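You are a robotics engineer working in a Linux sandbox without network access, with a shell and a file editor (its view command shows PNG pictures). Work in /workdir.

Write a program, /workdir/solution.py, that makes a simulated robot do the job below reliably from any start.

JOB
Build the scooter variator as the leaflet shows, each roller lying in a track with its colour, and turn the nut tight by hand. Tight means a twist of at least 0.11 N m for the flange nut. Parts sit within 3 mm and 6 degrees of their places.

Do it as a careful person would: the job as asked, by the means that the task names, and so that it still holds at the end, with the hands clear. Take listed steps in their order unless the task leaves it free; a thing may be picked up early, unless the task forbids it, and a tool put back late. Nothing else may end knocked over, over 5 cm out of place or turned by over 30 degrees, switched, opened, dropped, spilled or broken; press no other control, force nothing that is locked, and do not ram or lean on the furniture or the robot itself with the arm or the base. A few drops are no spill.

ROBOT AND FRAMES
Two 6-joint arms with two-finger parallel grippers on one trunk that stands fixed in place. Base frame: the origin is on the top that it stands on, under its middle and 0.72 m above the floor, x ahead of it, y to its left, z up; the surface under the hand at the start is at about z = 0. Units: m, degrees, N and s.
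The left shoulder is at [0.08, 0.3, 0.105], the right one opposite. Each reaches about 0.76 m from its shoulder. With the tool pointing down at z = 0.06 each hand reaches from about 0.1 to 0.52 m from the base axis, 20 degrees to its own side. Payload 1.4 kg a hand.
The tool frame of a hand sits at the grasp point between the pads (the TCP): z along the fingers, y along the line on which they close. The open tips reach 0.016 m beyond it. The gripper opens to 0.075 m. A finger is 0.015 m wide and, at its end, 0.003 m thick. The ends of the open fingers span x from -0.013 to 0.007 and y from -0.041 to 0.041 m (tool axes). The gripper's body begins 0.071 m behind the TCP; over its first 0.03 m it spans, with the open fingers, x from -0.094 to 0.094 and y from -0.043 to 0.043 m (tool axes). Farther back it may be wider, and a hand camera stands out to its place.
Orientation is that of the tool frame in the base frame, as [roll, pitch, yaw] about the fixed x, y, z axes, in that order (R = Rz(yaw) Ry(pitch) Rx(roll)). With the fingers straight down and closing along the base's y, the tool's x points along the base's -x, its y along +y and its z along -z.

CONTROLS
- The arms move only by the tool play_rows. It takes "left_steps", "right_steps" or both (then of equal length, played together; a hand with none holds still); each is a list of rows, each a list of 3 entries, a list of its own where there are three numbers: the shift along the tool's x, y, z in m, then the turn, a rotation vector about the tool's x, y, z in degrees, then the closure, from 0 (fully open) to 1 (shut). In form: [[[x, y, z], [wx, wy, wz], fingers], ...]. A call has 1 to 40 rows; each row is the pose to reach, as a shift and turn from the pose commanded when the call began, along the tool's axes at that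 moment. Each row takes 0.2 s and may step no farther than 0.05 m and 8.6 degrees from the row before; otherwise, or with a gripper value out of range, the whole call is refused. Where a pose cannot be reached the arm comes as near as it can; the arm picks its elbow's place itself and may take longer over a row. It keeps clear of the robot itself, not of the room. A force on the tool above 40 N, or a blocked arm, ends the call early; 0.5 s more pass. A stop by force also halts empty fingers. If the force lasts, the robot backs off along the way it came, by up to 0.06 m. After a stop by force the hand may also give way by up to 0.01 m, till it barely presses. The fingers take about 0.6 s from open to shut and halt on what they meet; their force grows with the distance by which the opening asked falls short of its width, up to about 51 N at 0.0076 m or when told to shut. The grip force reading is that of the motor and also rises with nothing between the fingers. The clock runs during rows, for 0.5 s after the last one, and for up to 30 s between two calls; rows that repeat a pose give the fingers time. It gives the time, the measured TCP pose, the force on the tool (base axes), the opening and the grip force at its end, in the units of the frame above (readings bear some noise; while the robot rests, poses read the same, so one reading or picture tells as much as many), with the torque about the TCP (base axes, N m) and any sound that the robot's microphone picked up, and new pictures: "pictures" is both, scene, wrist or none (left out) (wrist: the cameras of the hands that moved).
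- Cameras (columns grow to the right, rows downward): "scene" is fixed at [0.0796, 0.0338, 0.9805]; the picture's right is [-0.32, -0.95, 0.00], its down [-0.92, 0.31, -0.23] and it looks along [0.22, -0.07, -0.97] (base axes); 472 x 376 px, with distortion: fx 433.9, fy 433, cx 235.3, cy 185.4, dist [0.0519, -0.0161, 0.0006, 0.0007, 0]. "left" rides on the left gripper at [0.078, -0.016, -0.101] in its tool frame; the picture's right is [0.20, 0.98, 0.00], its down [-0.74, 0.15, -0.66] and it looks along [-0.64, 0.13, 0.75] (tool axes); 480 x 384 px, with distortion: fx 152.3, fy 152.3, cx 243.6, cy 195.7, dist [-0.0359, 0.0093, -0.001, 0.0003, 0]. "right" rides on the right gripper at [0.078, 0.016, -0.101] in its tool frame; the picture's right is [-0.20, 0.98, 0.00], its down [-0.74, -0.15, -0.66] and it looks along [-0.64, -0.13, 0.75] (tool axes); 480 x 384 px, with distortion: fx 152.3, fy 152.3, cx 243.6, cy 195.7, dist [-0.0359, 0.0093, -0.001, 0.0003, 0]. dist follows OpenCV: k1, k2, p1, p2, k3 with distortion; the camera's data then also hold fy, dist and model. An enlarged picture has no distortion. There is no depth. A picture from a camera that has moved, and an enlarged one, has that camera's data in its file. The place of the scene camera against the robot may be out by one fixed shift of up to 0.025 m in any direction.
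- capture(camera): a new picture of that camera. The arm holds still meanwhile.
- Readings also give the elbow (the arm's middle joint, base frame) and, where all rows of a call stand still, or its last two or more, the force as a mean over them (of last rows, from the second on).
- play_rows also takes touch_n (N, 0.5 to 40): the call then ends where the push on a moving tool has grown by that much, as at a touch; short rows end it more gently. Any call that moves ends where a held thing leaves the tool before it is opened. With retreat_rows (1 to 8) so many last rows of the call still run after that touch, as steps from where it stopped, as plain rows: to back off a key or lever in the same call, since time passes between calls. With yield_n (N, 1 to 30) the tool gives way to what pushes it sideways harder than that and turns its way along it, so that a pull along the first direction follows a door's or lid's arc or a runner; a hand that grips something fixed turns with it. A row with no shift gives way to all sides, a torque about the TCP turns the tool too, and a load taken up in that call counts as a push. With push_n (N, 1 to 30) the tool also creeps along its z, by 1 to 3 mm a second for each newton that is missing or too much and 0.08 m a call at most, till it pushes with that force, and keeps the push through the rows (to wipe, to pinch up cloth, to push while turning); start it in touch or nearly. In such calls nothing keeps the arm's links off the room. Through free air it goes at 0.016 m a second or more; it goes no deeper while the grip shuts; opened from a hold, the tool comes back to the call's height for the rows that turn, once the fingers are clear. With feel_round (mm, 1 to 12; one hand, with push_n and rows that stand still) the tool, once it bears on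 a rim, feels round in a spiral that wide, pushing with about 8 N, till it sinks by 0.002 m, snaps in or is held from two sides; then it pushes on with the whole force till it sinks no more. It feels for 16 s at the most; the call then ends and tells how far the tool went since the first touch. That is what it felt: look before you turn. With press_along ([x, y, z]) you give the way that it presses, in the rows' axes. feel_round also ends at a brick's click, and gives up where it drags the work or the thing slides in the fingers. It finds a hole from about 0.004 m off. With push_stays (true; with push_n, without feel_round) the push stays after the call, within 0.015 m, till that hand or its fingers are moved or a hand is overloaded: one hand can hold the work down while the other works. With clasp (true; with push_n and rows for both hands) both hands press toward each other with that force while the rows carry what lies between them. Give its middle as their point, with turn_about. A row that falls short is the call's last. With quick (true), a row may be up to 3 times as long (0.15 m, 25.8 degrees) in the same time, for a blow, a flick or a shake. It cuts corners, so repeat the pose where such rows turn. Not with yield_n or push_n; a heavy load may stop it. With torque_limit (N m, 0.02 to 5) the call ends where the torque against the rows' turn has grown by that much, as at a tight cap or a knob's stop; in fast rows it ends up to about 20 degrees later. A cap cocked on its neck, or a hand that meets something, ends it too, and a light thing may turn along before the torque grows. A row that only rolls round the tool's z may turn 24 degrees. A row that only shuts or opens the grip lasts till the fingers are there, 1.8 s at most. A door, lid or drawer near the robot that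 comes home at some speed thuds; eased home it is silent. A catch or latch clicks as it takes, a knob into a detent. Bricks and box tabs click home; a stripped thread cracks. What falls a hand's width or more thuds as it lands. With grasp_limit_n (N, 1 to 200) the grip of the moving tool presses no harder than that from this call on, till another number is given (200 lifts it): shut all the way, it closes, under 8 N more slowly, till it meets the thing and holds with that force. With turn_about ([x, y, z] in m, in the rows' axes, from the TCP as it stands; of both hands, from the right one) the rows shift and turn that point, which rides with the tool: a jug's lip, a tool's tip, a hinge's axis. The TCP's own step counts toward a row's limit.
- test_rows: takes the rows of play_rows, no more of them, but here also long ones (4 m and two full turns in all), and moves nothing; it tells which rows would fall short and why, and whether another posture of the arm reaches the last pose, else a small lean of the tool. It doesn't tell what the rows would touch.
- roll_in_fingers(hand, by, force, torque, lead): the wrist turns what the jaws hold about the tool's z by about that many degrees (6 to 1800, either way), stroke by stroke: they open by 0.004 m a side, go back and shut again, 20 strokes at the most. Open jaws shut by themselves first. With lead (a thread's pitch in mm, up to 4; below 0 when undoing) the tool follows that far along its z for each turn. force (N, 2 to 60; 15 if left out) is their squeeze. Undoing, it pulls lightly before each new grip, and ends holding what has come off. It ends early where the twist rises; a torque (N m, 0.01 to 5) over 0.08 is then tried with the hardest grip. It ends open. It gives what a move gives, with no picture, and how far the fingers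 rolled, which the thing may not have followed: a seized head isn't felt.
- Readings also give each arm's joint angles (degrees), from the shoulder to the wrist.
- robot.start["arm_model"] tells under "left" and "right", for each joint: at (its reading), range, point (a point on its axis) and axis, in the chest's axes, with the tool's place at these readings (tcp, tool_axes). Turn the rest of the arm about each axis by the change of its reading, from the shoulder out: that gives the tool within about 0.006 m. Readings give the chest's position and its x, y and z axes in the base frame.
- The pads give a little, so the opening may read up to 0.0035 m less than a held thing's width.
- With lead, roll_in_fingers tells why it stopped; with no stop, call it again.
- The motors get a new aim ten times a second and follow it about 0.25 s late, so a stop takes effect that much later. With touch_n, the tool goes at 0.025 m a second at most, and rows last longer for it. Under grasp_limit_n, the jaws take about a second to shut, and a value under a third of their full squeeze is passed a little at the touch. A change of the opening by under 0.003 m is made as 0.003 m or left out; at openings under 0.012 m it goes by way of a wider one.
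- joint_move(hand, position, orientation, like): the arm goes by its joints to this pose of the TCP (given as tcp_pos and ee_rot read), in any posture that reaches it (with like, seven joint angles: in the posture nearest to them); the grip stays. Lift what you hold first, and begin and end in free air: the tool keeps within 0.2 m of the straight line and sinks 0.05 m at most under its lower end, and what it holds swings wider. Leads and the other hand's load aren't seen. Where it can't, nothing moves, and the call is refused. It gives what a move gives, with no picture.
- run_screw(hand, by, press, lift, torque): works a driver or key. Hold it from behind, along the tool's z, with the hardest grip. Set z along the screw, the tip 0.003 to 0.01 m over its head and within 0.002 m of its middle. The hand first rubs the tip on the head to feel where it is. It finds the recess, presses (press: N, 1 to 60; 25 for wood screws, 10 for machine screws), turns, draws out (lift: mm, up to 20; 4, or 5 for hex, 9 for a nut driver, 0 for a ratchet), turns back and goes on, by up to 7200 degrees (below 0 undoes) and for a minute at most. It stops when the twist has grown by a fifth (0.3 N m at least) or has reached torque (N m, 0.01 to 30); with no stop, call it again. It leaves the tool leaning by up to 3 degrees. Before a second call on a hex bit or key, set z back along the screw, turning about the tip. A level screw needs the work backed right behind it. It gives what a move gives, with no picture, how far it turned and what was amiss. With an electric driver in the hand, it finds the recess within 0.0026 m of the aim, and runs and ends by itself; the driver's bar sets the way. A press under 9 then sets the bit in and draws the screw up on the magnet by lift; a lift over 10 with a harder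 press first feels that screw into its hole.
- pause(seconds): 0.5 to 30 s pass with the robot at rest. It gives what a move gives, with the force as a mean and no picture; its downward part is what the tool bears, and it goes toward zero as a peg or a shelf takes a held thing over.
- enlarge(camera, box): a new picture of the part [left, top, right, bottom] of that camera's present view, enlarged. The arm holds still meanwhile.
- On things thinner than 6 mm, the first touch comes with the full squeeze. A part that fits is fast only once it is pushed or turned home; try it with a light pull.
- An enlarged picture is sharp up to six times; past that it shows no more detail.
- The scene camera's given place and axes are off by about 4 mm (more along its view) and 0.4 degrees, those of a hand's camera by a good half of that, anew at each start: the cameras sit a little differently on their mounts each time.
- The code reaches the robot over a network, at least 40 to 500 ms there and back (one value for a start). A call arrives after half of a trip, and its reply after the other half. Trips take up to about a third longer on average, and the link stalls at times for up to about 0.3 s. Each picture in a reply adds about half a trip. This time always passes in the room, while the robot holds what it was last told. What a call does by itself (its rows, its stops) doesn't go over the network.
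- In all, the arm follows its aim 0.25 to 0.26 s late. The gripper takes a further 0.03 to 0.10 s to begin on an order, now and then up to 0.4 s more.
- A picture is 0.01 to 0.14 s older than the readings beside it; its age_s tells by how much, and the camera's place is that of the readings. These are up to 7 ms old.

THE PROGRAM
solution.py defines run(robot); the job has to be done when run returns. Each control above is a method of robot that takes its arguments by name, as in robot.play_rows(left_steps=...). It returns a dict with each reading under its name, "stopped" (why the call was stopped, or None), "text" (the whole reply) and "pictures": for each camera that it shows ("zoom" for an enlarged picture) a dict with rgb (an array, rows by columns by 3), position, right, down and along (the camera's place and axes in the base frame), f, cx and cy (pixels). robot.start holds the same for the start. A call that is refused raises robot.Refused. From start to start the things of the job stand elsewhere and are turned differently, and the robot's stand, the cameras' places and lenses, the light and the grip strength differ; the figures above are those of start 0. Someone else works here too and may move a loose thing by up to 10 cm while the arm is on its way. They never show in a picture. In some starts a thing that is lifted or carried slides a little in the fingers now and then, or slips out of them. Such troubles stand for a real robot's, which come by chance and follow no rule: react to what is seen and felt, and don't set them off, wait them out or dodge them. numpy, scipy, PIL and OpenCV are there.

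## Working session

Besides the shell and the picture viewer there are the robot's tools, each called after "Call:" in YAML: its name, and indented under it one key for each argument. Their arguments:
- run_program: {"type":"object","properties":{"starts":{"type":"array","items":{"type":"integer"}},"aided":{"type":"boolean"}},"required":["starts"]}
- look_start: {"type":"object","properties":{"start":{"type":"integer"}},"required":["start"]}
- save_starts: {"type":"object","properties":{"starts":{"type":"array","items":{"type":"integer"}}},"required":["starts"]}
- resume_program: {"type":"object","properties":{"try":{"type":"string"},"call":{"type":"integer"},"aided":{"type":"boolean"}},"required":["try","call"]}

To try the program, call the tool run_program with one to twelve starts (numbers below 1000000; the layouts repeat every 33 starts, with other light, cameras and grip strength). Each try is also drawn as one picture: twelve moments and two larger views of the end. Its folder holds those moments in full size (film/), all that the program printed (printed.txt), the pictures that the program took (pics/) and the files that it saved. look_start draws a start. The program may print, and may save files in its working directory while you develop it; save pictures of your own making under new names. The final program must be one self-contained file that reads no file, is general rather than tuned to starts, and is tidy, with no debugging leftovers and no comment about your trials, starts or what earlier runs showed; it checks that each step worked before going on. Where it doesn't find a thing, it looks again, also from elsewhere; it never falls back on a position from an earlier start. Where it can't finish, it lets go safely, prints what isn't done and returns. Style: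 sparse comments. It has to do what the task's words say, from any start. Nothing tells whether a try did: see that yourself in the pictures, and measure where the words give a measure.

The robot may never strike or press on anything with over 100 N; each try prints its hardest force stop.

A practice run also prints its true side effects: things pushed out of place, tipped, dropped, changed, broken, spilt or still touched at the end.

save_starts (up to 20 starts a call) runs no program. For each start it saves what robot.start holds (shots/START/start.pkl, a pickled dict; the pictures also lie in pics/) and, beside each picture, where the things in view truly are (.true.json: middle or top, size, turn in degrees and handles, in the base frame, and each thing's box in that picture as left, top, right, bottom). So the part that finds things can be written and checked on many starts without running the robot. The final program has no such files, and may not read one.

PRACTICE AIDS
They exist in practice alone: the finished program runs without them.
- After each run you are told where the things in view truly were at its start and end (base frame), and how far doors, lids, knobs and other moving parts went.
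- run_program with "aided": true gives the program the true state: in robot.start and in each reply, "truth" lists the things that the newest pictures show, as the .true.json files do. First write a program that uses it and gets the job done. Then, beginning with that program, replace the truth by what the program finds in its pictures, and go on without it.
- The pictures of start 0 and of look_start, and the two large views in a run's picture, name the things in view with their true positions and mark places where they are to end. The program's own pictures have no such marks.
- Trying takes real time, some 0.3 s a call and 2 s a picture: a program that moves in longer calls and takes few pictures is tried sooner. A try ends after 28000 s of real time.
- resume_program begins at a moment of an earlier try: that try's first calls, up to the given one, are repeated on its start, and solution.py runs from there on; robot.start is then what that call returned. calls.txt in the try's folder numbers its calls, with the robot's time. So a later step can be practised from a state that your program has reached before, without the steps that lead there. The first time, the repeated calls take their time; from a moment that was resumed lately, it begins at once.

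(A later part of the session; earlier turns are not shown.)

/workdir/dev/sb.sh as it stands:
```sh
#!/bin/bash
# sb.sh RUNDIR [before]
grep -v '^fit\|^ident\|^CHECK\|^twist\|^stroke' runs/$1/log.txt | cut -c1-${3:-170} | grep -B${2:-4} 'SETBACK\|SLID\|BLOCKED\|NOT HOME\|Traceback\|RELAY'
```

```bash
cd /workdir; dev/sb.sh 028_start15 3 230 | head -40; echo; dev/sb.sh 028_start22 8 | head -40; echo; dev/sb.sh 028_start10 7 | head -40
```

```text
left_torque: [0.01, 0.01, -0.02]
left_gripper_width: 0.0231
left_finger_force:  [36.  0. 42. 75. -7.  7.]
SETBACK the right arm can't get there call 643 tip [ 111.26 -225.87   43.4 ] fixture [238.78   1.35]
--
left_torque: [0.0, 0.04, 0.0]
left_gripper_width: 0.031
left_finger_force: 0. [ -5. -13.  51.  73. -16.  25.]
SETBACK the right arm can't get there call 651 tip [ 128.42 -237.62   47.56] fixture [238.78   1.35]
--
left_torque: [0.02, -0.01, -0.01]
left_gripper_width: 0.0391
left_finger_force:  [34.  1. 42. 75. -7.  7.]
SETBACK the right arm can't get there call 659 tip [ 112.49 -229.5    44.12] fixture [238.78   1.35]
--
left_torque: [-0.01, 0.02, 0.0]
left_gripper_width: 0.0471
left_finger_force:  [ -5. -13.  51.  73. -16.  26.]
SETBACK the right arm can't get there call 667 tip [ 128.31 -236.46   47.19] fixture [238.78   1.35]
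--
left_torque: [0.0, -0.02, 0.01]
left_gripper_width: 0.055
left_finger_force: 0.0 [34.  1. 42. 75. -7.  7.]
SETBACK the right arm can't get there call 675 tip [ 112.75 -228.74   43.85] fixture [238.78   1.35]
--
left_torque: [0.01, -0.02, 0.0]
left_gripper_width: 0.0631
left_finger_force: 0.0 [ -6. -13.  51.  74. -15.  25.]
SETBACK the right arm can't get there call 683 tip [ 129.71 -238.86   48.3 ] fixture [238.78   1.35]
--
left_gripper_width: 0.0711
left_finger_force: 0.1
lef [34.  1. 42. 75. -7.  7.]
SETBACK the right arm can't get there call 691 tip [ 111.56 -228.95   42.64] fixture [238.78   1.35]
--
left_torque: [-0.01, 0.03, -0.03]
left_gripper_width: 0.075
left_finger_force: 0 [ -5. -13.  51.  73. -16.  26.]
SETBACK the right arm can't get there call 699 tip [ 128.77 -237.72   48.19] fixture [238.78   1.35]
--

entered sleeve -1.5 [  0.11   0.68 -64.47] [  0.32  -0.34 -66.01]
lowered sleeve -2.1 [-1.62  0.43 -1.9 ] [-1.19  0.48 -1.02]
seated sleeve 0.95 76 [ 0.4   0.15 -0.53  0.04 -0.15  0.  ] [ 0.4   0.15 22.27] tilt 0.2
plan red roller 1.5 left lean 0.0 tilt 0.0
table red roller 0.64/24
   moved [-0.15  1.87 -5.36  4.33  0.    0.83] contrast 0.83 tilt 4.0 [231.12 118.12  13.78]
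plan red roller 1.5 left lean 0.0 tilt 0.0
table red roller
SETBACK the red roller is not where it was call 162 tip [226.85 169.15  52.47] fixture [205.66   5.39]
--
seated red roller 0.32 18 [-4.68 -2.94 -1.44 -3.61  0.01  1.56] [19.06  7.62 51.56] tilt 3.6
seated red roller 0.67 67 [  1.1    1.1   -0.23 -16.4    0.01  -0.29] [-1.1  26.1  52.77] tilt 16.4
seated red roller 0.19 28 [-2.35  0.22 -0.28  1.8   0.   -0.04] [-19.72  11.14  52.72] tilt 1.8
seated red roller 0.13 20 [ 2.58  0.92 -0.31  8.29  0.03  3.14] [-23.42 -14.58  52.69] tilt 8.3
seated red roller 0.22 41 [-0.89  0.05  0.36 -2.6  -0.01  2.09] [  0.05 -24.11  53.36] tilt 2.6
seated red roller 0.29 15 [ 2.69  0.67  0.33 -3.82 -0.01  5.23] [ 24.32 -13.26  53.33] tilt 3.8
plan red roller 1.5 left lean 0.0 tilt 0.0
table red roller
SETBACK the red roller is not where it was call 217 tip [219.99 225.71  53.69] fixture [205.56   5.02]
--
load red roller 0.83 60 0 depth -0.66 astray 0.19 raw [ 0.04 -0.08 -0.39 -0.12  0.08 -0.08] fused [-0.08 -0.04 -0.21 -0.01 -0.   -0.01] w 13.1
load red roller 0.77 51 0 depth 0.23 astray 0.10 raw [-0.38  0.    0.4   0.06 -0.15  0.04] fused [-0.14 -0.03  0.06  0.01 -0.01  0.  ] w 12.9
aim red roller [  0.52   0.51 -13.17] [-0.13  0.   -0.05] [-62.  17.   2.  73.   1. -33.]
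load red roller 0.77 51 0 depth 0.07 astray 0.13 raw [-0.32  0.03  0.24  0.08 -0.11 -0.17] fused [-0.13 -0.01 -0.03  0.01 -0.01 -0.01] w 12.9
aim red roller [0.07 0.35 0.08] [-0.12  0.    0.08] [-62.  17.   5.  70.   1. -33.]
entered red roller 0.5 [-0.06  0.13 -3.97] [ 0.28 -1.69  4.41]
lowered red roller 0.4 [ 0.35  0.34 -3.86] [-0.04  0.09  5.91]
seated red roller 0.82 134 [-0.57  0.16  0.29 -0.26  0.    0.54] [-21.24  12.08  53.29] tilt 0.3
SETBACK the red roller is out of reach call 354 tip [184.63  17.55  73.37] fixture [205.52   5.47]
SETBACK the red roller is out of reach call 359 tip [151.44 472.23 193.64] fixture [205.52   5.47]
SETBACK the red roller is out of reach call 362 tip [151.24 472.13 193.14] fixture [205.52   5.47]
SETBACK the red roller is out of reach call 365 tip [151.65 472.23 193.14] fixture [205.52   5.47]
SETBACK the red roller is out of reach call 368 tip [151.65 472.23 193.14] fixture [205.52   5.47]
SETBACK the red roller is out of reach call 371 tip [151.65 472.23 193.14] fixture [205.52   5.47]
SETBACK the red roller is out of reach call 373 tip [151.65 472.23 193.14] fixture [205.52   5.47]
SETBACK the red roller is out of reach call 375 tip [151.65 472.23 193.14] fixture [205.52   5.47]
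SETBACK the red roller is out of reach call 376 tip [151.65 472.23 193.14] fixture [205.52   5.47]
SETBACK the red roller is out of reach call 377 tip [151.65 472.23 193.14] fixture [205.52   5.47]
SETBACK the red roller is out of reach call 378 tip [151.65 472.23 193.14] fixture [205.52   5.47]
SETBACK the red roller is out of reach call 379 tip [151.65 472.23 193.14] fixture [205.52   5.47]

seated spacer 0.77 110 [ 0.37  0.58  0.29  3.49 -1.02 -0.  ] [ 0.37  0.58 73.29] tilt 3.6
plan nut 1.4 right lean 0.0 tilt 0.0
table nut 0.88/88 0.88/74
   moved [-0.5  -2.23 -0.    0.    0.    0.4 ] contrast 1.00 tilt 0.0 [ 268.65 -600.38    6.  ]
table nut 0.92/95 0.92/80
   moved [ 0.53  0.8  -0.    0.    0.    0.11] contrast 1.00 tilt 0.0 [ 269.13 -599.54    6.  ]
pick nut right short -0.0 [-0.34  0.51  0.02  0.01 -0.1   0.06]
SETBACK the fingers missed the nut call 699 tip [ 269.44 -600.13    3.8 ] fixture [ 300.52 -198.34]
plan nut 1.4 right lean 0.0 tilt 0.0
table nut 0.94/99 0.94/84
   moved [  0.4    0.32   0.     0.    -0.   -17.39] contrast 1.00 tilt 0.0 [ 269.51 -599.19    6.  ]
table nut 0.89/88 0.89/75
   moved [ 0.19 -0.73  0.    0.   -0.   -0.34] contrast 0.98 tilt 0.0 [ 269.53 -599.94    6.  ]
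pick nut right short -0.7 [ 0.4  -0.55  0.74  0.13 -0.39 -0.04]
SETBACK the fingers missed the nut call 716 tip [ 269.11 -599.51    2.93] fixture [ 300.52 -198.34]
```

```bash
cd /workdir; dev/sb.sh 028_start19 7 | head -70; echo; dev/sb.sh 028_start23 9 | tail -50; grep -h '^seated slide' runs/028_start{19,27,10,16}/log.txt
```

```text
load red roller 0.7 35 0 depth -0.28 astray 0.26 raw [-0.79  0.2   0.76 -0.17 -0.34 -0.74] fused [-0.14  0.05 -0.23 -0.01 -0.02 -0.05] w 13.0
aim red roller [ 0.49  0.14 -0.56] [-0.03  0.    0.14] [-43.   8.  17.  66.   1. 106.]
entered red roller -0.0 [-0.29  0.13 -3.48] [-0.69 -0.58 -1.62]
lowered red roller -0.0 [-0.29  0.13 -3.48] [-0.69 -0.58 -1.62]
seated red roller 0.81 142 [ 0.63  0.3   0.21 -0.22 -0.    0.62] [22.04 13.07 53.21] tilt 0.2
plan red roller 2.4 right lean 0.0 tilt 0.0
table red roller
SETBACK the red roller is not where it was call 238 tip [  17.38 -561.31   53.91] fixture [300.09 101.09]
--
load green roller 0.87 55 0 depth 0.15 astray 0.40 raw [-0.04  0.07  0.79 -0.21 -0.02 -0.09] fused [ 0.24  0.01  0.34 -0.02  0.01 -0.01] w 13.0
load green roller 0.85 50 0 depth 0.30 astray 0.12 raw [-0.54  0.16  0.63 -0.47 -0.32 -0.58] fused [-0.11  0.05 -0.02 -0.04 -0.01 -0.04] w 13.0
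load green roller 0.77 46 0 depth 0.30 astray 0.06 raw [-0.49  0.14  0.67 -0.36 -0.18 -0.29] fused [-0.07  0.04  0.01 -0.03 -0.   -0.02] w 13.0
aim green roller [  0.29  -2.38 -11.46] [-0.13 -0.   -0.52] [-42.  11.  10.  69.   1.  46.]
load green roller 0.81 54 0 depth -0.84 astray 0.22 raw [-0.01 -0.01 -0.37 -0.18  0.05 -0.02] fused [-0.04 -0.   -0.31 -0.01  0.   -0.  ] w 13.0
aim green roller [0.63 0.25 1.03] [ 0.26 -0.    0.03] [-43.  13.  12.  67.   1.  46.]
entered green roller 2.6 [-0.9   0.17 -6.06] [ 0.83 -1.42  3.65]
BLOCKED green roller 0
load green roller 0.73 44 0 depth 0.13 astray 0.04 raw [-0.39  0.1   0.53 -0.03 -0.2  -0.2 ] fused [-0.04  0.02 -0.01 -0.   -0.   -0.01] w 13.0
aim green roller [  0.45  -0.27 -10.86] [-0.08  0.    0.17] [-43.  12.  10.  69.   1.  47.]
load green roller 0.81 54 0 depth -0.61 astray 0.19 raw [-0.12 -0.02 -0.16 -0.05  0.06  0.14] fused [-0.07 -0.02 -0.22 -0.    0.    0.01] w 13.0
aim green roller [ 0.45 -0.37 -1.69] [-0.17  0.    0.29] [-43.  12.  12.  67.   1.  47.]
entered green roller 2.1 [ 0.25  0.72 -5.61] [ 0.34 -0.08  2.4 ]
BLOCKED green roller 0
load green roller 0.76 48 0 depth 0.03 astray 0.05 raw [-0.35  0.07  0.45 -0.01 -0.15 -0.1 ] fused [-0.05  0.01 -0.02 -0.   -0.   -0.01] w 13.0
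aim green roller [  0.55  -1.42 -10.07] [ 0.13 -0.   -0.  ] [-43.  12.  10.  69.   1.  46.]
load green roller 0.75 50 0 depth -0.84 astray 0.25 raw [-0.06 -0.12 -0.38 -0.25  0.38  0.73] fused [-0.12 -0.05 -0.27 -0.02 -0.    0.05] w 13.0
aim green roller [ 0.34  0.02 -0.22] [ 0.15  0.   -0.19] [-43.  13.  11.  67.   1.  46.]
entered green roller 3.6 [ 0.28 -0.18 -7.14] [-0.63  0.34  1.87]
BLOCKED green roller 1.2
--
table slide piece 0.87/75 0.86/62
   moved [-0.25 -1.86  0.    0.   -0.   -0.13] contrast 1.00 tilt 0.0 [412.08   2.81   8.5 ]
table slide piece 0.84/70 0.84/59
   moved [-0.95 -1.12  0.    0.   -0.   -0.18] contrast 1.00 tilt 0.0 [413.24   3.71   8.5 ]
pick slide piece left short -0.9 [ 0.57 -0.8   0.72  0.31 -0.15  0.18]
load slide piece 0.75 82 0 depth 0.13 astray 0.22 raw [-0.17  0.05  0.49  0.46  1.57  0.21] fused [ 0.04 -0.03  0.25  0.06  1.18  0.02] w 17.0
load slide piece 0.8 87 0 depth 0.58 astray 0.07 raw [-0.49  0.11  0.76  0.41  0.64  0.31] fused [-0.12 -0.01  0.2   0.05  0.46  0.03] w 17.0
SETBACK the slide piece can't reach its seat as it is held call 582 tip [412.09   3.48  42.2 ] fixture [299.75 100.03]
--
load slide piece 0.62 48 0 depth 0.89 astray 0.13 raw [-1.94 -0.09  2.91  0.78  1.11 -0.85] fused [-0.17 -0.02  0.26  0.09  0.8  -0.1 ] w 16.9
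aim slide piece [0.8  0.31 0.02] [-0.2   0.87 -0.18] [ 59.  33. -20.  47.  -1.   3.]
load slide piece 0.61 51 0 depth 1.02 astray 0.15 raw [-2.06 -0.13  3.01  0.51  1.31 -0.79] fused [-0.24  0.    0.31  0.05  0.94 -0.09] w 16.9
aim slide piece [ 0.19 -0.51 -0.68] [-0.21  0.51 -0.16] [ 59.  32. -19.  47.  -1.   3.]
entered slide piece -0.7 [ 0.89  0.74 -5.78] [-2.6  -3.33 -5.54]
lowered slide piece 2.6 [1.7  0.27 0.43] [ 1.22  0.23 19.35]
seated slide piece 0.79 63 [ 1.24  0.21  0.37 -0.59 -0.34 -0.28] [21.49 37.64 58.07] tilt 0.7
plan slide piece 7.0 right lean 40.0 tilt 0.0 RELAY [ 0.2  -0.02] 0.0 40.0
table slide piece 0.89/73 0.89/61
   moved [-0.09 -6.7   0.   -0.    0.    0.74] contrast 1.00 tilt 0.0 [ 573.58 -100.69    8.5 ]
table slide piece 0.83/62 0.83/53
   moved [-0.25  0.05 -0.   -0.   -0.   -0.05] contrast 1.00 tilt 0.0 [ 573.44 -100.48    8.5 ]
pick slide piece right short 0.4 [ 0.11 -0.12 -0.62  0.27  0.09  0.18]
load slide piece 0.62 61 0 depth -0.25 astray 0.70 raw [ 0.74  0.67 -0.74 -0.74  5.2  -0.76] fused [ 0.23  0.34  0.08 -0.19  3.97 -0.01] w 13.0
load slide piece 0.62 56 1 depth -1.33 astray 1.00 raw [ 1.11  1.06 -1.54 -0.01  8.32 -0.09] fused [-0.01  0.44  0.04 -0.09  6.32  0.15] w 13.0
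SLID slide piece [-0.49  0.51  0.64 -0.09  8.26  0.16]
load slide piece 0.6 55 0 depth -0.94 astray 1.06 raw [ 0.9   1.16 -1.2   0.43  8.31  0.08] fused [-0.49  0.51  0.64 -0.09  8.26  0.16] w 13.0
plan slide piece 1.6 left lean 0.0 tilt 0.0
table slide piece
SETBACK the slide piece is not where it was call 749 tip [199.78 -14.38  46.8 ] fixture [299.46 100.41]

   moved [ 1.24 -0.34 -0.    0.   -0.    0.17] contrast 1.00 tilt 0.0 [166.59 151.25  19.15]
pick red roller left short -0.8 [ 0.11 -0.02  0.83  0.28  0.03  0.04]
load red roller 0.79 50 0 depth 0.67 astray 0.48 raw [-0.94  0.18  2.21 -0.28 -0.42 -0.16] fused [-0.02 -0.    0.8  -0.02 -0.04 -0.01] w 13.1
load red roller 0.82 51 0 depth 0.24 astray 0.04 raw [-1.08  0.17  1.57 -0.34 -0.42 -0.02] fused [-0.07 -0.02  0.07 -0.02 -0.01 -0.  ] w 13.1
load red roller 0.68 40 0 depth 0.80 astray 0.08 raw [-1.42  0.27  2.01  0.55 -0.71  0.21] fused [-0.2  -0.    0.18  0.04 -0.02  0.01] w 13.0
aim red roller [ -0.14  -6.44 -14.46] [-0.22  0.   -0.4 ] [-63.  45. -43.  85.  -3.  85.]
load red roller 0.64 35 0 depth 1.28 astray 0.27 raw [-1.82  0.21  2.32  0.61 -1.06 -0.21] fused [-0.48 -0.06  0.31  0.05 -0.05 -0.02] w 13.0
aim red roller [-0.12  0.09  0.5 ] [ 0.15 -0.   -0.03] [-64.  47. -43.  83.  -3.  85.]
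entered red roller 2.6 [-0.46 -0.23 -6.08] [0.61 0.94 3.33]
BLOCKED red roller 0
--
load nut 0.86 100 0 depth 0.11 astray 0.16 raw [ 0.06  0.12  0.16 -0.01 -0.21  0.03] fused [ 0.04  0.07  0.16 -0.02 -0.15  0.  ] w 16.4
load nut 0.82 95 0 depth 0.43 astray 0.11 raw [-0.2   0.03  0.38 -0.28  0.09 -0.14] fused [-0.09  0.05  0.21 -0.04  0.06 -0.01] w 16.4
load nut 0.86 100 0 depth 0.65 astray 0.10 raw [-0.3  -0.03  0.57  0.14  0.4   0.08] fused [-0.06  0.    0.23  0.01  0.28  0.01] w 16.4
aim nut [-0.13  0.77 -7.66] [-0.09  0.18  0.26] [35.  4. 10. 72.  2. 93.]
load nut 0.86 100 0 depth 0.58 astray 0.11 raw [-0.28  0.01  0.5  -0.22  0.08 -0.06] fused [-0.11  0.04  0.25 -0.03  0.05 -0.01] w 16.4
aim nut [0.21 0.27 1.13] [-0.01 -0.04  0.22] [35.  4. 11. 70.  2. 93.]
entered nut -0.3 [ 0.02  0.17 -1.28] [ 0.27  0.33 -2.32]
lowered nut 2.7 [ 0.17 -0.39  0.29] [ 0.08 -0.2  19.64]
CALL 771 play_rows stopped in row 2 (right hand): the held thing left the tool; the commanded pose is now the measured one | clock: 1034.9 left_tcp_pos: [0.1501, 0.4559, 
SETBACK the right arm was stopped in row 2 (right hand): the held thing left the tool; the commanded pose is now the measured one call 772 tip [ 281.81 -100.45  106.54] f
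seated nut 0.41 79 [-0.33 -0.63  0.73 -5.85  3.25  0.68] [-0.33 -0.63 88.23] tilt 6.7
seated nut 0.5 100 [-0.49  0.19  1.83  0.34 -0.85 -0.32] [-0.49  0.19 89.33] tilt 0.9
seated nut 0.44 27 [ 0.47 -0.06 -9.26 -4.05 -0.1  50.31] [ 0.47 -0.06 78.24] tilt 3.9
SETBACK no nut is to be seen call 873 tip [222.71 369.65 187.43] fixture [ 282.49 -101.05]
seated slide piece 0.79 109 [-0.79 -0.13 -0.64  0.46 -2.4  -0.48] [-41.31   0.13  57.06] tilt 2.4
seated slide piece 0.79 63 [ 1.24  0.21  0.37 -0.59 -0.34 -0.28] [21.49 37.64 58.07] tilt 0.7
seated slide piece 0.11 8 [ 0.03 -0.37  0.18  1.94  1.3   4.54] [ 20.74 -36.67  57.88] tilt 2.3
seated slide piece 0.27 41 [0.74 0.32 2.41 0.11 5.9  2.95] [ 21.7  -36.94  60.11] tilt 5.9
seated slide piece 0.85 100 [-0.6   0.06  0.64  1.14 -0.15  0.82] [ 20.8  -35.91  58.34] tilt 1.2
seated slide piece 0.83 115 [-0.57  0.16 -0.58 -0.28  0.48  0.38] [20.62 36.05 57.12] tilt 0.6
seated slide piece 0.85 122 [-0.38 -0.05 -0.26  0.09 -2.05  0.07] [-41.72   0.05  57.44] tilt 2.0
seated slide piece 0.92 49 [-0.51 -0.04  0.59  0.23 -0.87  2.35] [ 20.76 -36.04  58.29] tilt 0.9
seated slide piece 0.82 100 [-1.18 -0.41 -0.05 -0.96  0.59 -1.11] [ 20.1  -35.64  57.65] tilt 1.1
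seated slide piece 0.86 108 [-0.59 -0.31 -0.52 -0.08  0.41 -0.48] [-41.51   0.31  57.18] tilt 0.4
seated slide piece 0.87 90 [ 0.4  -0.16 -1.37 -0.59 -0.51 -0.31] [21.39 36.73 56.33] tilt 0.8
seated slide piece 0.91 103 [ 0.44  0.11 -1.1  -0.45 -0.81 -0.41] [21.18 36.9  56.6 ] tilt 0.9
seated slide piece 0.86 121 [-0.94  0.03 -0.64  0.29  0.6   0.04] [-41.16  -0.03  57.06] tilt 0.7
seated slide piece 0.95 107 [ 1.04  0.1  -0.92 -0.24 -0.32  0.44] [ 21.65 -37.31  56.78] tilt 0.4
```

```bash
cd /workdir && wc -l src/*.py && cat src/00_head.py src/25_kinds.py src/30_kinematics.py src/35_arm.py
```

```text
  106 src/00_head.py
   77 src/10_shape.py
   20 src/12_solid.py
  158 src/15_models.py
  157 src/20_vision.py
  111 src/25_kinds.py
   97 src/30_kinematics.py
   69 src/33_eye.py
  149 src/35_arm.py
  158 src/40_room.py
  292 src/50_survey.py
  173 src/60_handle.py
  311 src/70_job.py
 1878 total
"""Builds a scooter variator: sleeve, rollers, ramp plate, slide pieces, spacer and nut."""
from contextlib import suppress

import cv2
import numpy as np
from scipy.spatial import ConvexHull
from scipy.spatial.transform import Rotation

MM = 1e-3
DEG = np.pi / 180
X, Y, Z = np.eye(3)


class Trouble(Exception):
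    """The job can't go on; the message says why."""


class Setback(Trouble):
    """A step did not work and may be tried again."""


# ---------------------------------------------------------------- rigid motion

def pose(rot=np.eye(3), at=(0, 0, 0)):
    T = np.zeros(np.broadcast_shapes(np.shape(rot)[:-2], np.shape(at)[:-1]) + (4, 4))
    T[..., :3, :3], T[..., :3, 3], T[..., 3, 3] = rot, at, 1
    return T


def shift(x=0.0, y=0.0, z=0.0):
    return pose(at=(x, y, z))


def rotation(vector):
    return cv2.Rodrigues(np.array(vector, float))[0]


def turn(axis, degrees):
    K, a = skew(axis), np.asarray(degrees, float)[..., None, None] * DEG
    return pose(np.eye(3) + np.sin(a) * K + (1 - np.cos(a)) * K @ K)


def rotvec(rot):
    return Rotation.from_matrix(rot[:3, :3]).as_rotvec()


def inverse(T):
    return np.linalg.inv(T)


def apply(T, points):
    """Takes one pose with any points, or a stack of poses with a list of points."""
    moved = np.asarray(points) @ np.swapaxes(T[..., :3, :3], -1, -2)
    return moved + (T[:3, 3] if T.ndim == 2 else T[..., None, :3, 3])


def motion(step):
    return pose(rotation(step[3:]), step[:3])


def between(A, B):
    """The step, in A's axes, that leads from A to B."""
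    D = inverse(A) @ B
    return np.r_[D[:3, 3], rotvec(D)]


def skew(v):
    return np.array([[0, -v[2], v[1]], [v[2], 0, -v[0]], [-v[1], v[0], 0]])


def adjoint(T):
    """Carries a small step from the frame T to the frame that T is given in."""
    R = T[:3, :3]
    return np.block([[R, skew(T[:3, 3]) @ R], [np.zeros((3, 3)), R]])


def norm(v):
    return np.linalg.norm(v, axis=-1)


def unit(v):
    return v / np.maximum(norm(v), 1e-12)[..., None]


def angle(a, b):
    return np.arccos(np.clip(unit(a) @ unit(b), -1, 1)) / DEG


def heading(v):
    return np.arctan2(v[..., 1], v[..., 0]) / DEG


def wrap(degrees, period=360):
    return (degrees + period / 2) % period - period / 2


def spread(mm, degrees):
    """A covariance of a pose from its standard deviations."""
    return np.diag(np.r_[np.ones(3) * mm * MM, np.ones(3) * degrees * DEG] ** 2)


def rigid(columns):
    U, _, V = np.linalg.svd(np.array(columns, float).T)
    return U @ V




# ---------------------------------------------------------------- the parts

TIP = np.array([1.2, 0, 16]) * MM
DOWN = turn(Y, 180)
PITCHES = np.arange(-40, 41, 10.0)


def flat(poses):
    return np.reshape(poses, (-1, 4, 4))


def spins(step, axis=Z, period=360):
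    return turn(axis, np.arange(0, period, step))


def upright(z0, z1, radius=0.0, half=(0, 0)):
    return Solid(pose(), z0, z1, radius, half)


class Grip:
    """Tool poses in a part's frame at which the pads hold it across a width, given in mm."""

    def __init__(self, width, holds):
        self.width, self.holds = width * MM, flat(holds)


def from_above(width, floor, step):
    """Grasps on a part's axis, with the lowest corner of the fingertips at a height of floor mm."""
    return Grip(width, [spins(step) @ shift(z=(floor + 5.3 * abs(np.sin(pitch * DEG))) * MM) @ DOWN @ turn(Y, pitch) @ shift(*-TIP)
                        for pitch in PITCHES])


def from_around(width, height, frames):
    """Grasps from all sides that close along the y of one of the frames."""
    return Grip(width, shift(z=height * MM) @ flat(flat(frames)[:, None] @ spins(10, Y))[:, None] @ spins(180) @ shift(*2 * MM * Z - TIP))


class Kind:
    """A sort of part. Its frame has z up as it lies in the variator. Sizes are given in mm.

    Its first grip serves to fit it, the others to turn it over. It looks the same after each of its symmetries.
    Its lies are the ways it can rest on a top: a tilt, and the period in which its look repeats with the yaw.
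    Coming down to its seat, it may first touch at mouth above it, and it is let go at drop above it."""

    def __init__(self, name, shape, solids, grips, symmetries, lies, mouth, drop=0.0, axis=0 * Z, ups=(Z,)):
        self.name, self.shape, self.solids, self.grips, self.symmetries = name, shape, solids, grips, flat(symmetries)
        self.mouth, self.drop, self.axis, self.ups = mouth * MM, drop * MM, axis, np.array(ups)
        self.rise = max(self.mouth - self.drop + 0.01, 0.02)
        self.middle = (shape.points.max(0) + shape.points.min(0)) / 2 * Z
        self.radius = norm(shape.points - self.middle).max()
        self.lies = [self.standing(spins(10, Z, period or 1) @ tilt) for tilt, period in lies]

    def standing(self, T):
        """The poses, shifted so that the part touches z = 0 with its middle over the origin."""
        lowest = np.minimum(apply(T, self.shape.points)[..., 2].min(-1), T[..., 2, 3])
        return pose(at=-apply(T, self.middle[None])[..., 0, :] * [1, 1, 0] - lowest[..., None] * Z) @ T

    def tilt(self, T):
        """Degrees by which the part is off lying as it has to."""
        return np.arccos((T[..., 2, :3] @ self.ups.T).max(-1).clip(-1, 1)) / DEG


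def roller(colour):
    by_faces = Grip(14, spins(180)[:, None] @ DOWN @ turn(Y, PITCHES) @ shift(*2 * MM * Z - TIP))
    grips = [by_faces, from_around(18, 0, spins(15, Y, 180) @ turn(Z, 90))]
    return Kind(colour + " roller", roller_shape(), [Solid(turn(X, 90), -7, 7, 9)], grips,
                spins(180)[:, None] @ turn(Y, np.arange(-80, 81, 10)), [(pose(), 180), (turn(X, 90), 0)],
                8.5, 3.5, Y, spins(5, Y)[:, :3, 2])


def ring(name, inner, outer, height, bevel, floor, mouth, drop):
    grips = [from_above(2 * outer, floor, 15), from_around(2 * outer, height / 2, spins(15, Z, 180))]
    return Kind(name, ring_shape(inner, outer, height, bevel), [upright(0, height, outer)], grips, spins(15),
                [(pose(), 0), (turn(Y, 90), 180)], mouth, drop, Z, (Z, -Z))


SLEEVE = ring("sleeve", 7.18, 10.55, 39.2, 0.9, 28, 72, 4)
RED, GREEN = roller("red"), roller("green")
PLATE = Kind("ramp plate", plate_shape(), [upright(0, 3.4, 51), upright(0, 11, 14)], [from_above(28, 5, 15)], spins(120),
             [(pose(), 120)], 33)
PIECE = Kind("slide piece", piece_shape(), [upright(0, 17, half=(7, 9))],
             [from_above(18, 9.5, 180), from_around(18, 9.5, pose()), from_around(14, 9.5, turn(Z, 90))], pose(),
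             [(tilt, 360) for tilt in (*spins(90, Y), turn(X, 90), turn(X, -90))], 12.5)
SPACER = ring("spacer", 7.18, 12.98, 8, 0.35, 2, 22, 0)
NUT = Kind("nut", nut_shape(), [upright(0, 2.4, 12), upright(0, 12, 9)],
           [from_above(17, 4.2, 60), from_around(24, 1.5, spins(15, Z, 180))], spins(60),
           [(pose(), 60), (turn(X, 111), 360), (DOWN, 60)], 7.6)
STOCK = {SLEEVE: 1, RED: 3, GREEN: 3, PLATE: 1, PIECE: 3, SPACER: 1, NUT: 1}
ROLLERS = RED, GREEN
GROOVE = 10.2 * MM
FIXTURE = fixture_shape()

TRACK_SEATS = turn(Z, TRACKS) @ shift(25 * MM, 0, 53 * MM)
SEATS = {SLEEVE: [shift(z=22.8 * MM)], PLATE: [turn(Z, FINS[0]) @ shift(z=62 * MM)], SPACER: [shift(z=73 * MM)],
         PIECE: turn(Z, FINS) @ shift(42.1 * MM, 0, 57.7 * MM), NUT: [shift(z=87.5 * MM)]}


class Part:
    def __init__(self, kind, T):
        self.kind, self.pose = kind, T

    def middle(self):
        return apply(self.pose, self.kind.middle)

    def heights(self):
        return apply(self.pose, self.kind.shape.points)[:, 2]

    def solids(self):
        return [solid.moved(self.pose) for solid in self.kind.solids]
# ---------------------------------------------------------------- kinematics

# Joints: base turn, shoulder, elbow, wrist pitch, wrist yaw, roll; degrees, the same way round on both arms.
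LOW = np.array([-145, -88, -58, -88, -88, -118.0])
HIGH = np.array([145, 118, 85, 88, 88, 118.0])
AXES = [Z, Y, Y, Y, -Z, X]
LINKS = [shift(0.02), shift(z=0.264), shift(0.245, 0, 0.06), shift(0.074), pose(), shift(0.1662, 0, -0.044) @ turn(Y, 90)]


def chain(base, q):
    """The frames of the six joints and of the tool."""
    frames, T = [], base
    for i in range(6):
        frames.append(T @ turn(AXES[i], q[..., i]))
        T = frames[-1] @ LINKS[i]
    return frames + [T]


def solve(base, tool):
    """Joint angles for a tool pose; NaN where it is too far off."""
    wrist = inverse(base) @ tool @ inverse(LINKS[5])
    swing = heading(wrist[..., :3, 3])
    wrist = shift(-LINKS[0][0, 3]) @ turn(Z, -swing) @ wrist
    pitch = np.arctan2(-wrist[..., 2, 0], wrist[..., 0, 0])
    yaw = -np.arcsin(wrist[..., 1, 0].clip(-1, 1)) / DEG
    roll = heading((turn(Z, yaw) @ turn(Y, -pitch / DEG) @ wrist)[..., 1:3, 1])
    out, up = wrist[..., 0, 3] - LINKS[3][0, 3] * np.cos(pitch), wrist[..., 2, 3] + LINKS[3][0, 3] * np.sin(pitch)
    upper, fore = norm(LINKS[1][:3, 3]), norm(LINKS[2][:3, 3])
    cosine = (out ** 2 + up ** 2 - upper ** 2 - fore ** 2) / (2 * upper * fore)
    bend = np.where(np.abs(cosine) < 1, np.arccos(cosine.clip(-1, 1)), np.nan)
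    shoulder = (np.arctan2(out, up) - np.arctan2(fore * np.sin(bend), upper + fore * np.cos(bend))) / DEG
    elbow = (bend - np.arctan2(LINKS[2][0, 3], LINKS[2][2, 3])) / DEG
    return np.stack([swing, shoulder, elbow, pitch / DEG - shoulder - elbow, yaw, roll], -1)


def leeway(q):
    """Degrees to the nearest joint limit."""
    return np.nan_to_num(np.minimum(q - LOW, HIGH - q).min(-1), nan=-99)


class Linkage:
    """Where an arm truly is for its readings: joint offsets, sag, the base's and the camera's seat."""
    SAG = np.array([0, 1.5, -1, 10, 11, 0])
    DOUBT = np.r_[[2.5] * 6, 0, 1.5, 2, 5, 6, 8, [3 * MM] * 3, [0.8 * DEG] * 3, [2 * MM] * 3, [0.3 * DEG] * 3]

    def __init__(self, base, mount, errors):
        self.offsets, self.sag = errors[:6], self.SAG + errors[6:12]
        self.base, self.mount = base @ motion(errors[12:18]), mount @ motion(errors[18:])

    def _bend(self, q):
        frames = chain(pose(), q)
        weight = (frames[6] @ shift(-0.02, 0, -0.12))[..., :3, 3]
        levers = [(np.cross(Z, weight - f[..., :3, 3]) * (f[..., :3, :3] @ axis)).sum(-1) for f, axis in zip(frames, AXES)]
        return self.offsets + self.sag * np.stack(levers, -1)

    def frames(self, q):
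        return chain(self.base, q + self._bend(q))

    def tool(self, q):
        return self.frames(q)[-1]

    def joints(self, tool):
        q = solve(self.base, tool)
        return q - self._bend(q - self._bend(q))


class Calibration:
    """A Kalman filter. A model is a function that gives a pose in a camera's frame for a state."""

    def __init__(self):
        self.state, self.covariance = np.zeros(0), np.zeros((0, 0))

    def enrol(self, doubt):
        n = len(self.state)
        self.state = np.r_[self.state, 0 * doubt]
        self.covariance = np.pad(self.covariance, (0, len(doubt))) + np.diag(np.r_[np.zeros(n), doubt ** 2])
        return slice(n, len(self.state))

    def _slopes(self, model):
        T = model(self.state)
        return T, np.array([between(T, model(self.state + e)) / 1e-5 for e in 1e-5 * np.eye(len(self.state))]).T

    def expect(self, model):
        T, J = self._slopes(model)
        return T, J @ self.covariance @ J.T

    def learn(self, model, fit, noise):
        """noise is what the model leaves unexplained, as a covariance in the camera's frame."""
        carry = adjoint(inverse(fit.pose))
        weight = fit.weight(carry @ noise @ carry.T)
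        before = self.state
        for _ in range(2):
            T, J = self._slopes(model)
            gain = self.covariance @ J.T @ np.linalg.solve(np.eye(6) + weight @ J @ self.covariance @ J.T, weight)
            self.state = before + gain @ (between(T, fit.pose) + J @ (self.state - before))
        self.covariance -= gain @ J @ self.covariance
        self.covariance = (self.covariance + self.covariance.T) / 2
# ---------------------------------------------------------------- arms

OPEN = 0.075
LOOKOUT = (-25, 15, 80)


class Arm(Eye):
    """Moves by joint angles, which it turns into rows; q is where the joints read, aim where they are told to be."""

    def __init__(self, robot, side, calibration):
        super().__init__(robot, side, calibration)
        self.outward = 1 if side == "left" else -1
        self.base = shift(*robot.start["chest position"]) @ shift(0.06, 0.3 * self.outward)
        self.rest = np.r_[60 * self.outward, LOOKOUT, 0, 0]
        self.note(robot.start)
        self.mount = inverse(chain(self.base, self.q)[-1]) @ self.lens.stated
        self.slot = calibration.enrol(Linkage.DOUBT)
        self.aim, self.closure = self.q, 0.0
        self.load, self.width, self.grasped, self.depth_bias = None, 0.0, None, None

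    def note(self, reply):
        rot = Rotation.from_euler("xyz", reply[self.name + "_ee_rot"], degrees=True).as_matrix()
        self.q = solve(self.base, pose(rot, reply[self.name + "_tcp_pos"]))
        self.opening, self.twist = reply[self.name + "_gripper_width"], reply[self.name + "_torque"][2]
        self.posture = list(reply[self.name + "_joint angles"])
        return reply

    def linkage(self, state=None):
        return Linkage(self.base, self.mount, (self.calibration.state if state is None else state)[self.slot])

    def tool(self):
        return self.linkage().tool(self.q)

    def camera(self, state=None):
        linkage = self.linkage(state)
        return linkage.tool(self.q) @ linkage.mount

    def blockers(self):
        """The fingers and what they hold."""
        tool = inverse(self.linkage().mount)
        held = [(self.load.kind.shape, tool @ self.load.pose, 1 * MM)] if self.load else []
        return [(finger_shape(self.opening), tool, 1 * MM)] + held

    def anchor(self):
        """Makes the commanded pose known again."""
        T = chain(self.base, self.aim)[-1]
        angles = Rotation.from_matrix(T[:3, :3]).as_euler("xyz", degrees=True)
        with suppress(self.robot.Refused):
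            self.note(self.robot.joint_move(hand=self.name, position=T[:3, 3].tolist(), orientation=angles.tolist(), like=self.posture))

    def play(self, waypoints, pace=0.035, **options):
        aims = [self.aim]
        for q in np.clip(waypoints, LOW, HIGH):
            tools = chain(self.base, np.linspace(aims[-1], q, 11))[-1]
            steps = np.array([between(a, b) for a, b in zip(tools, tools[1:])])
            rows = int(10 * max(norm(steps[:, :3]).max() / pace, norm(steps[:, 3:]).max() / (7.5 * DEG))) + 1
            aims += list(np.linspace(aims[-1], q, rows + 1)[1:])
        aims = np.array(aims[1:])
        for first in range(0, len(aims), 40):
            here, some = chain(self.base, self.aim)[-1], aims[first:first + 40]
            steps = [between(here, T) for T in chain(self.base, some)[-1]]
            rows = [[s[:3].tolist(), (s[3:] / DEG).tolist(), self.closure] for s in steps]
            reply = self.note(self.robot.play_rows(**{self.name + "_steps": rows}, **options))
            self.aim, refused = some[-1], "out of reach" in reply["text"]
            if reply["stopped"] or refused:
                self.aim = self.q
                self.anchor()
            if self.load and self.opening < self.width - 5 * MM:
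                kind, self.load = self.load.kind, None
                raise Setback(f"the {kind.name} slipped")
            if refused:
                dbg('REFUSED', reply['text'][:200], self.q.round())
                raise Setback(f"the {self.name} arm can't get there")
            if reply["stopped"] and "torque_limit" not in options:
                raise Setback(f"the {self.name} arm was {reply['stopped']}")
        return reply

    def follow(self, waypoints):
        """Passes through the waypoints without cutting their corners."""
        return self.play([q for q in waypoints for _ in range(2)][:-1], pace=0.04 if self.load is None else 0.025)

    def glide(self, tool):
        """Goes to a pose near by in a straight line."""
        linkage = self.linkage()
        here = linkage.tool(self.aim)
        step = between(here, tool)
        n = 1 + int(max(norm(step[:3]) / 0.012, norm(step[3:]) / (6 * DEG)))
        q = linkage.joints(np.array([here @ motion(step * k / n) for k in range(1, n + 1)]))
        if leeway(q).min() < -3:
            raise Setback(f"the {self.name} arm can't get there")
        self.play(q)

    def nudge(self, step):
        self.glide(shift(*step) @ self.linkage().tool(self.aim))

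    def miss(self, tool, point):
        """How far a point of the tool's frame, and the aim for it, are from where that pose has it."""
        return [apply(tool, point) - apply(self.linkage().tool(q), point) for q in (self.q, self.aim)]

    def settle(self, tool, point, tolerance):
        """Works against the joints' friction until the point is in place."""
        for _ in range(16):
            miss, aimed = self.miss(tool, point)
            if norm(miss[:2]) < tolerance and abs(miss[2]) < 1.5 * MM:
                break
            if norm(miss - aimed) > 0.022:
                raise Setback(f"something holds the {self.name} hand up")
            self.nudge(miss * [0.7, 0.7, 0.5])

    def lower(self, tool, point, step=2.5 * MM, lag=8 * MM):
        """Comes down to a pose, holding its course, or till something bears the tool. Gives how far short it ends."""
        for _ in range(120):
            miss, aimed = self.miss(tool, point)
            if miss[2] > -0.4 * MM or aimed[2] - miss[2] > lag:
                break
            side = np.clip(0.7 * miss - aimed, -6 * MM, 6 * MM) + aimed
            self.nudge([*side[:2], np.clip(0.7 * miss[2], -step, -0.8 * MM)])
        return -miss[2]

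    def press(self, tool, point, lag):
        """Goes down along a guide, giving way sideways, till it is there or trails its aim by lag. Gives how far short it ends."""
        for _ in range(60):
            miss, aimed = self.miss(tool, point)
            trail = aimed[2] - miss[2]
            if miss[2] > -0.4 * MM or trail > lag:
                break
            down = np.clip(0.7 * miss[2], -5 * MM, -1.5 * MM)
            self.nudge([*(aimed - 0.7 * miss)[:2], down])
        return -miss[2]

    def grip(self, opening, **options):
        self.closure = float(np.clip(1 - opening / OPEN, 0, 1))
        return self.play([self.aim], **options)

    def measure_fingers(self):
        """Learns where the camera sits against the fingers."""
        def model(state):
            return inverse(self.linkage(state).mount)

        for opening in 0.024, OPEN:
            self.grip(opening)
            picture, shape = self.zoom(apply(self.tool(), -0.006 * Z), 0.022 + opening / 2.6), finger_shape(opening)
            T, covariance = self.calibration.expect(model)
            carry = adjoint(inverse(T))
            noise = spread([0.1, 0.1, 0.3 if opening == OPEN else 2], 0.05)
            fit = Fit([picture], shape, search(picture, shape, [T], 0.007)[0][1], T, covariance + carry @ noise @ carry.T, reach=8)
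            if fit.share > 0.5:
                self.calibration.learn(model, fit, noise)
        return fit.share > 0.5
```

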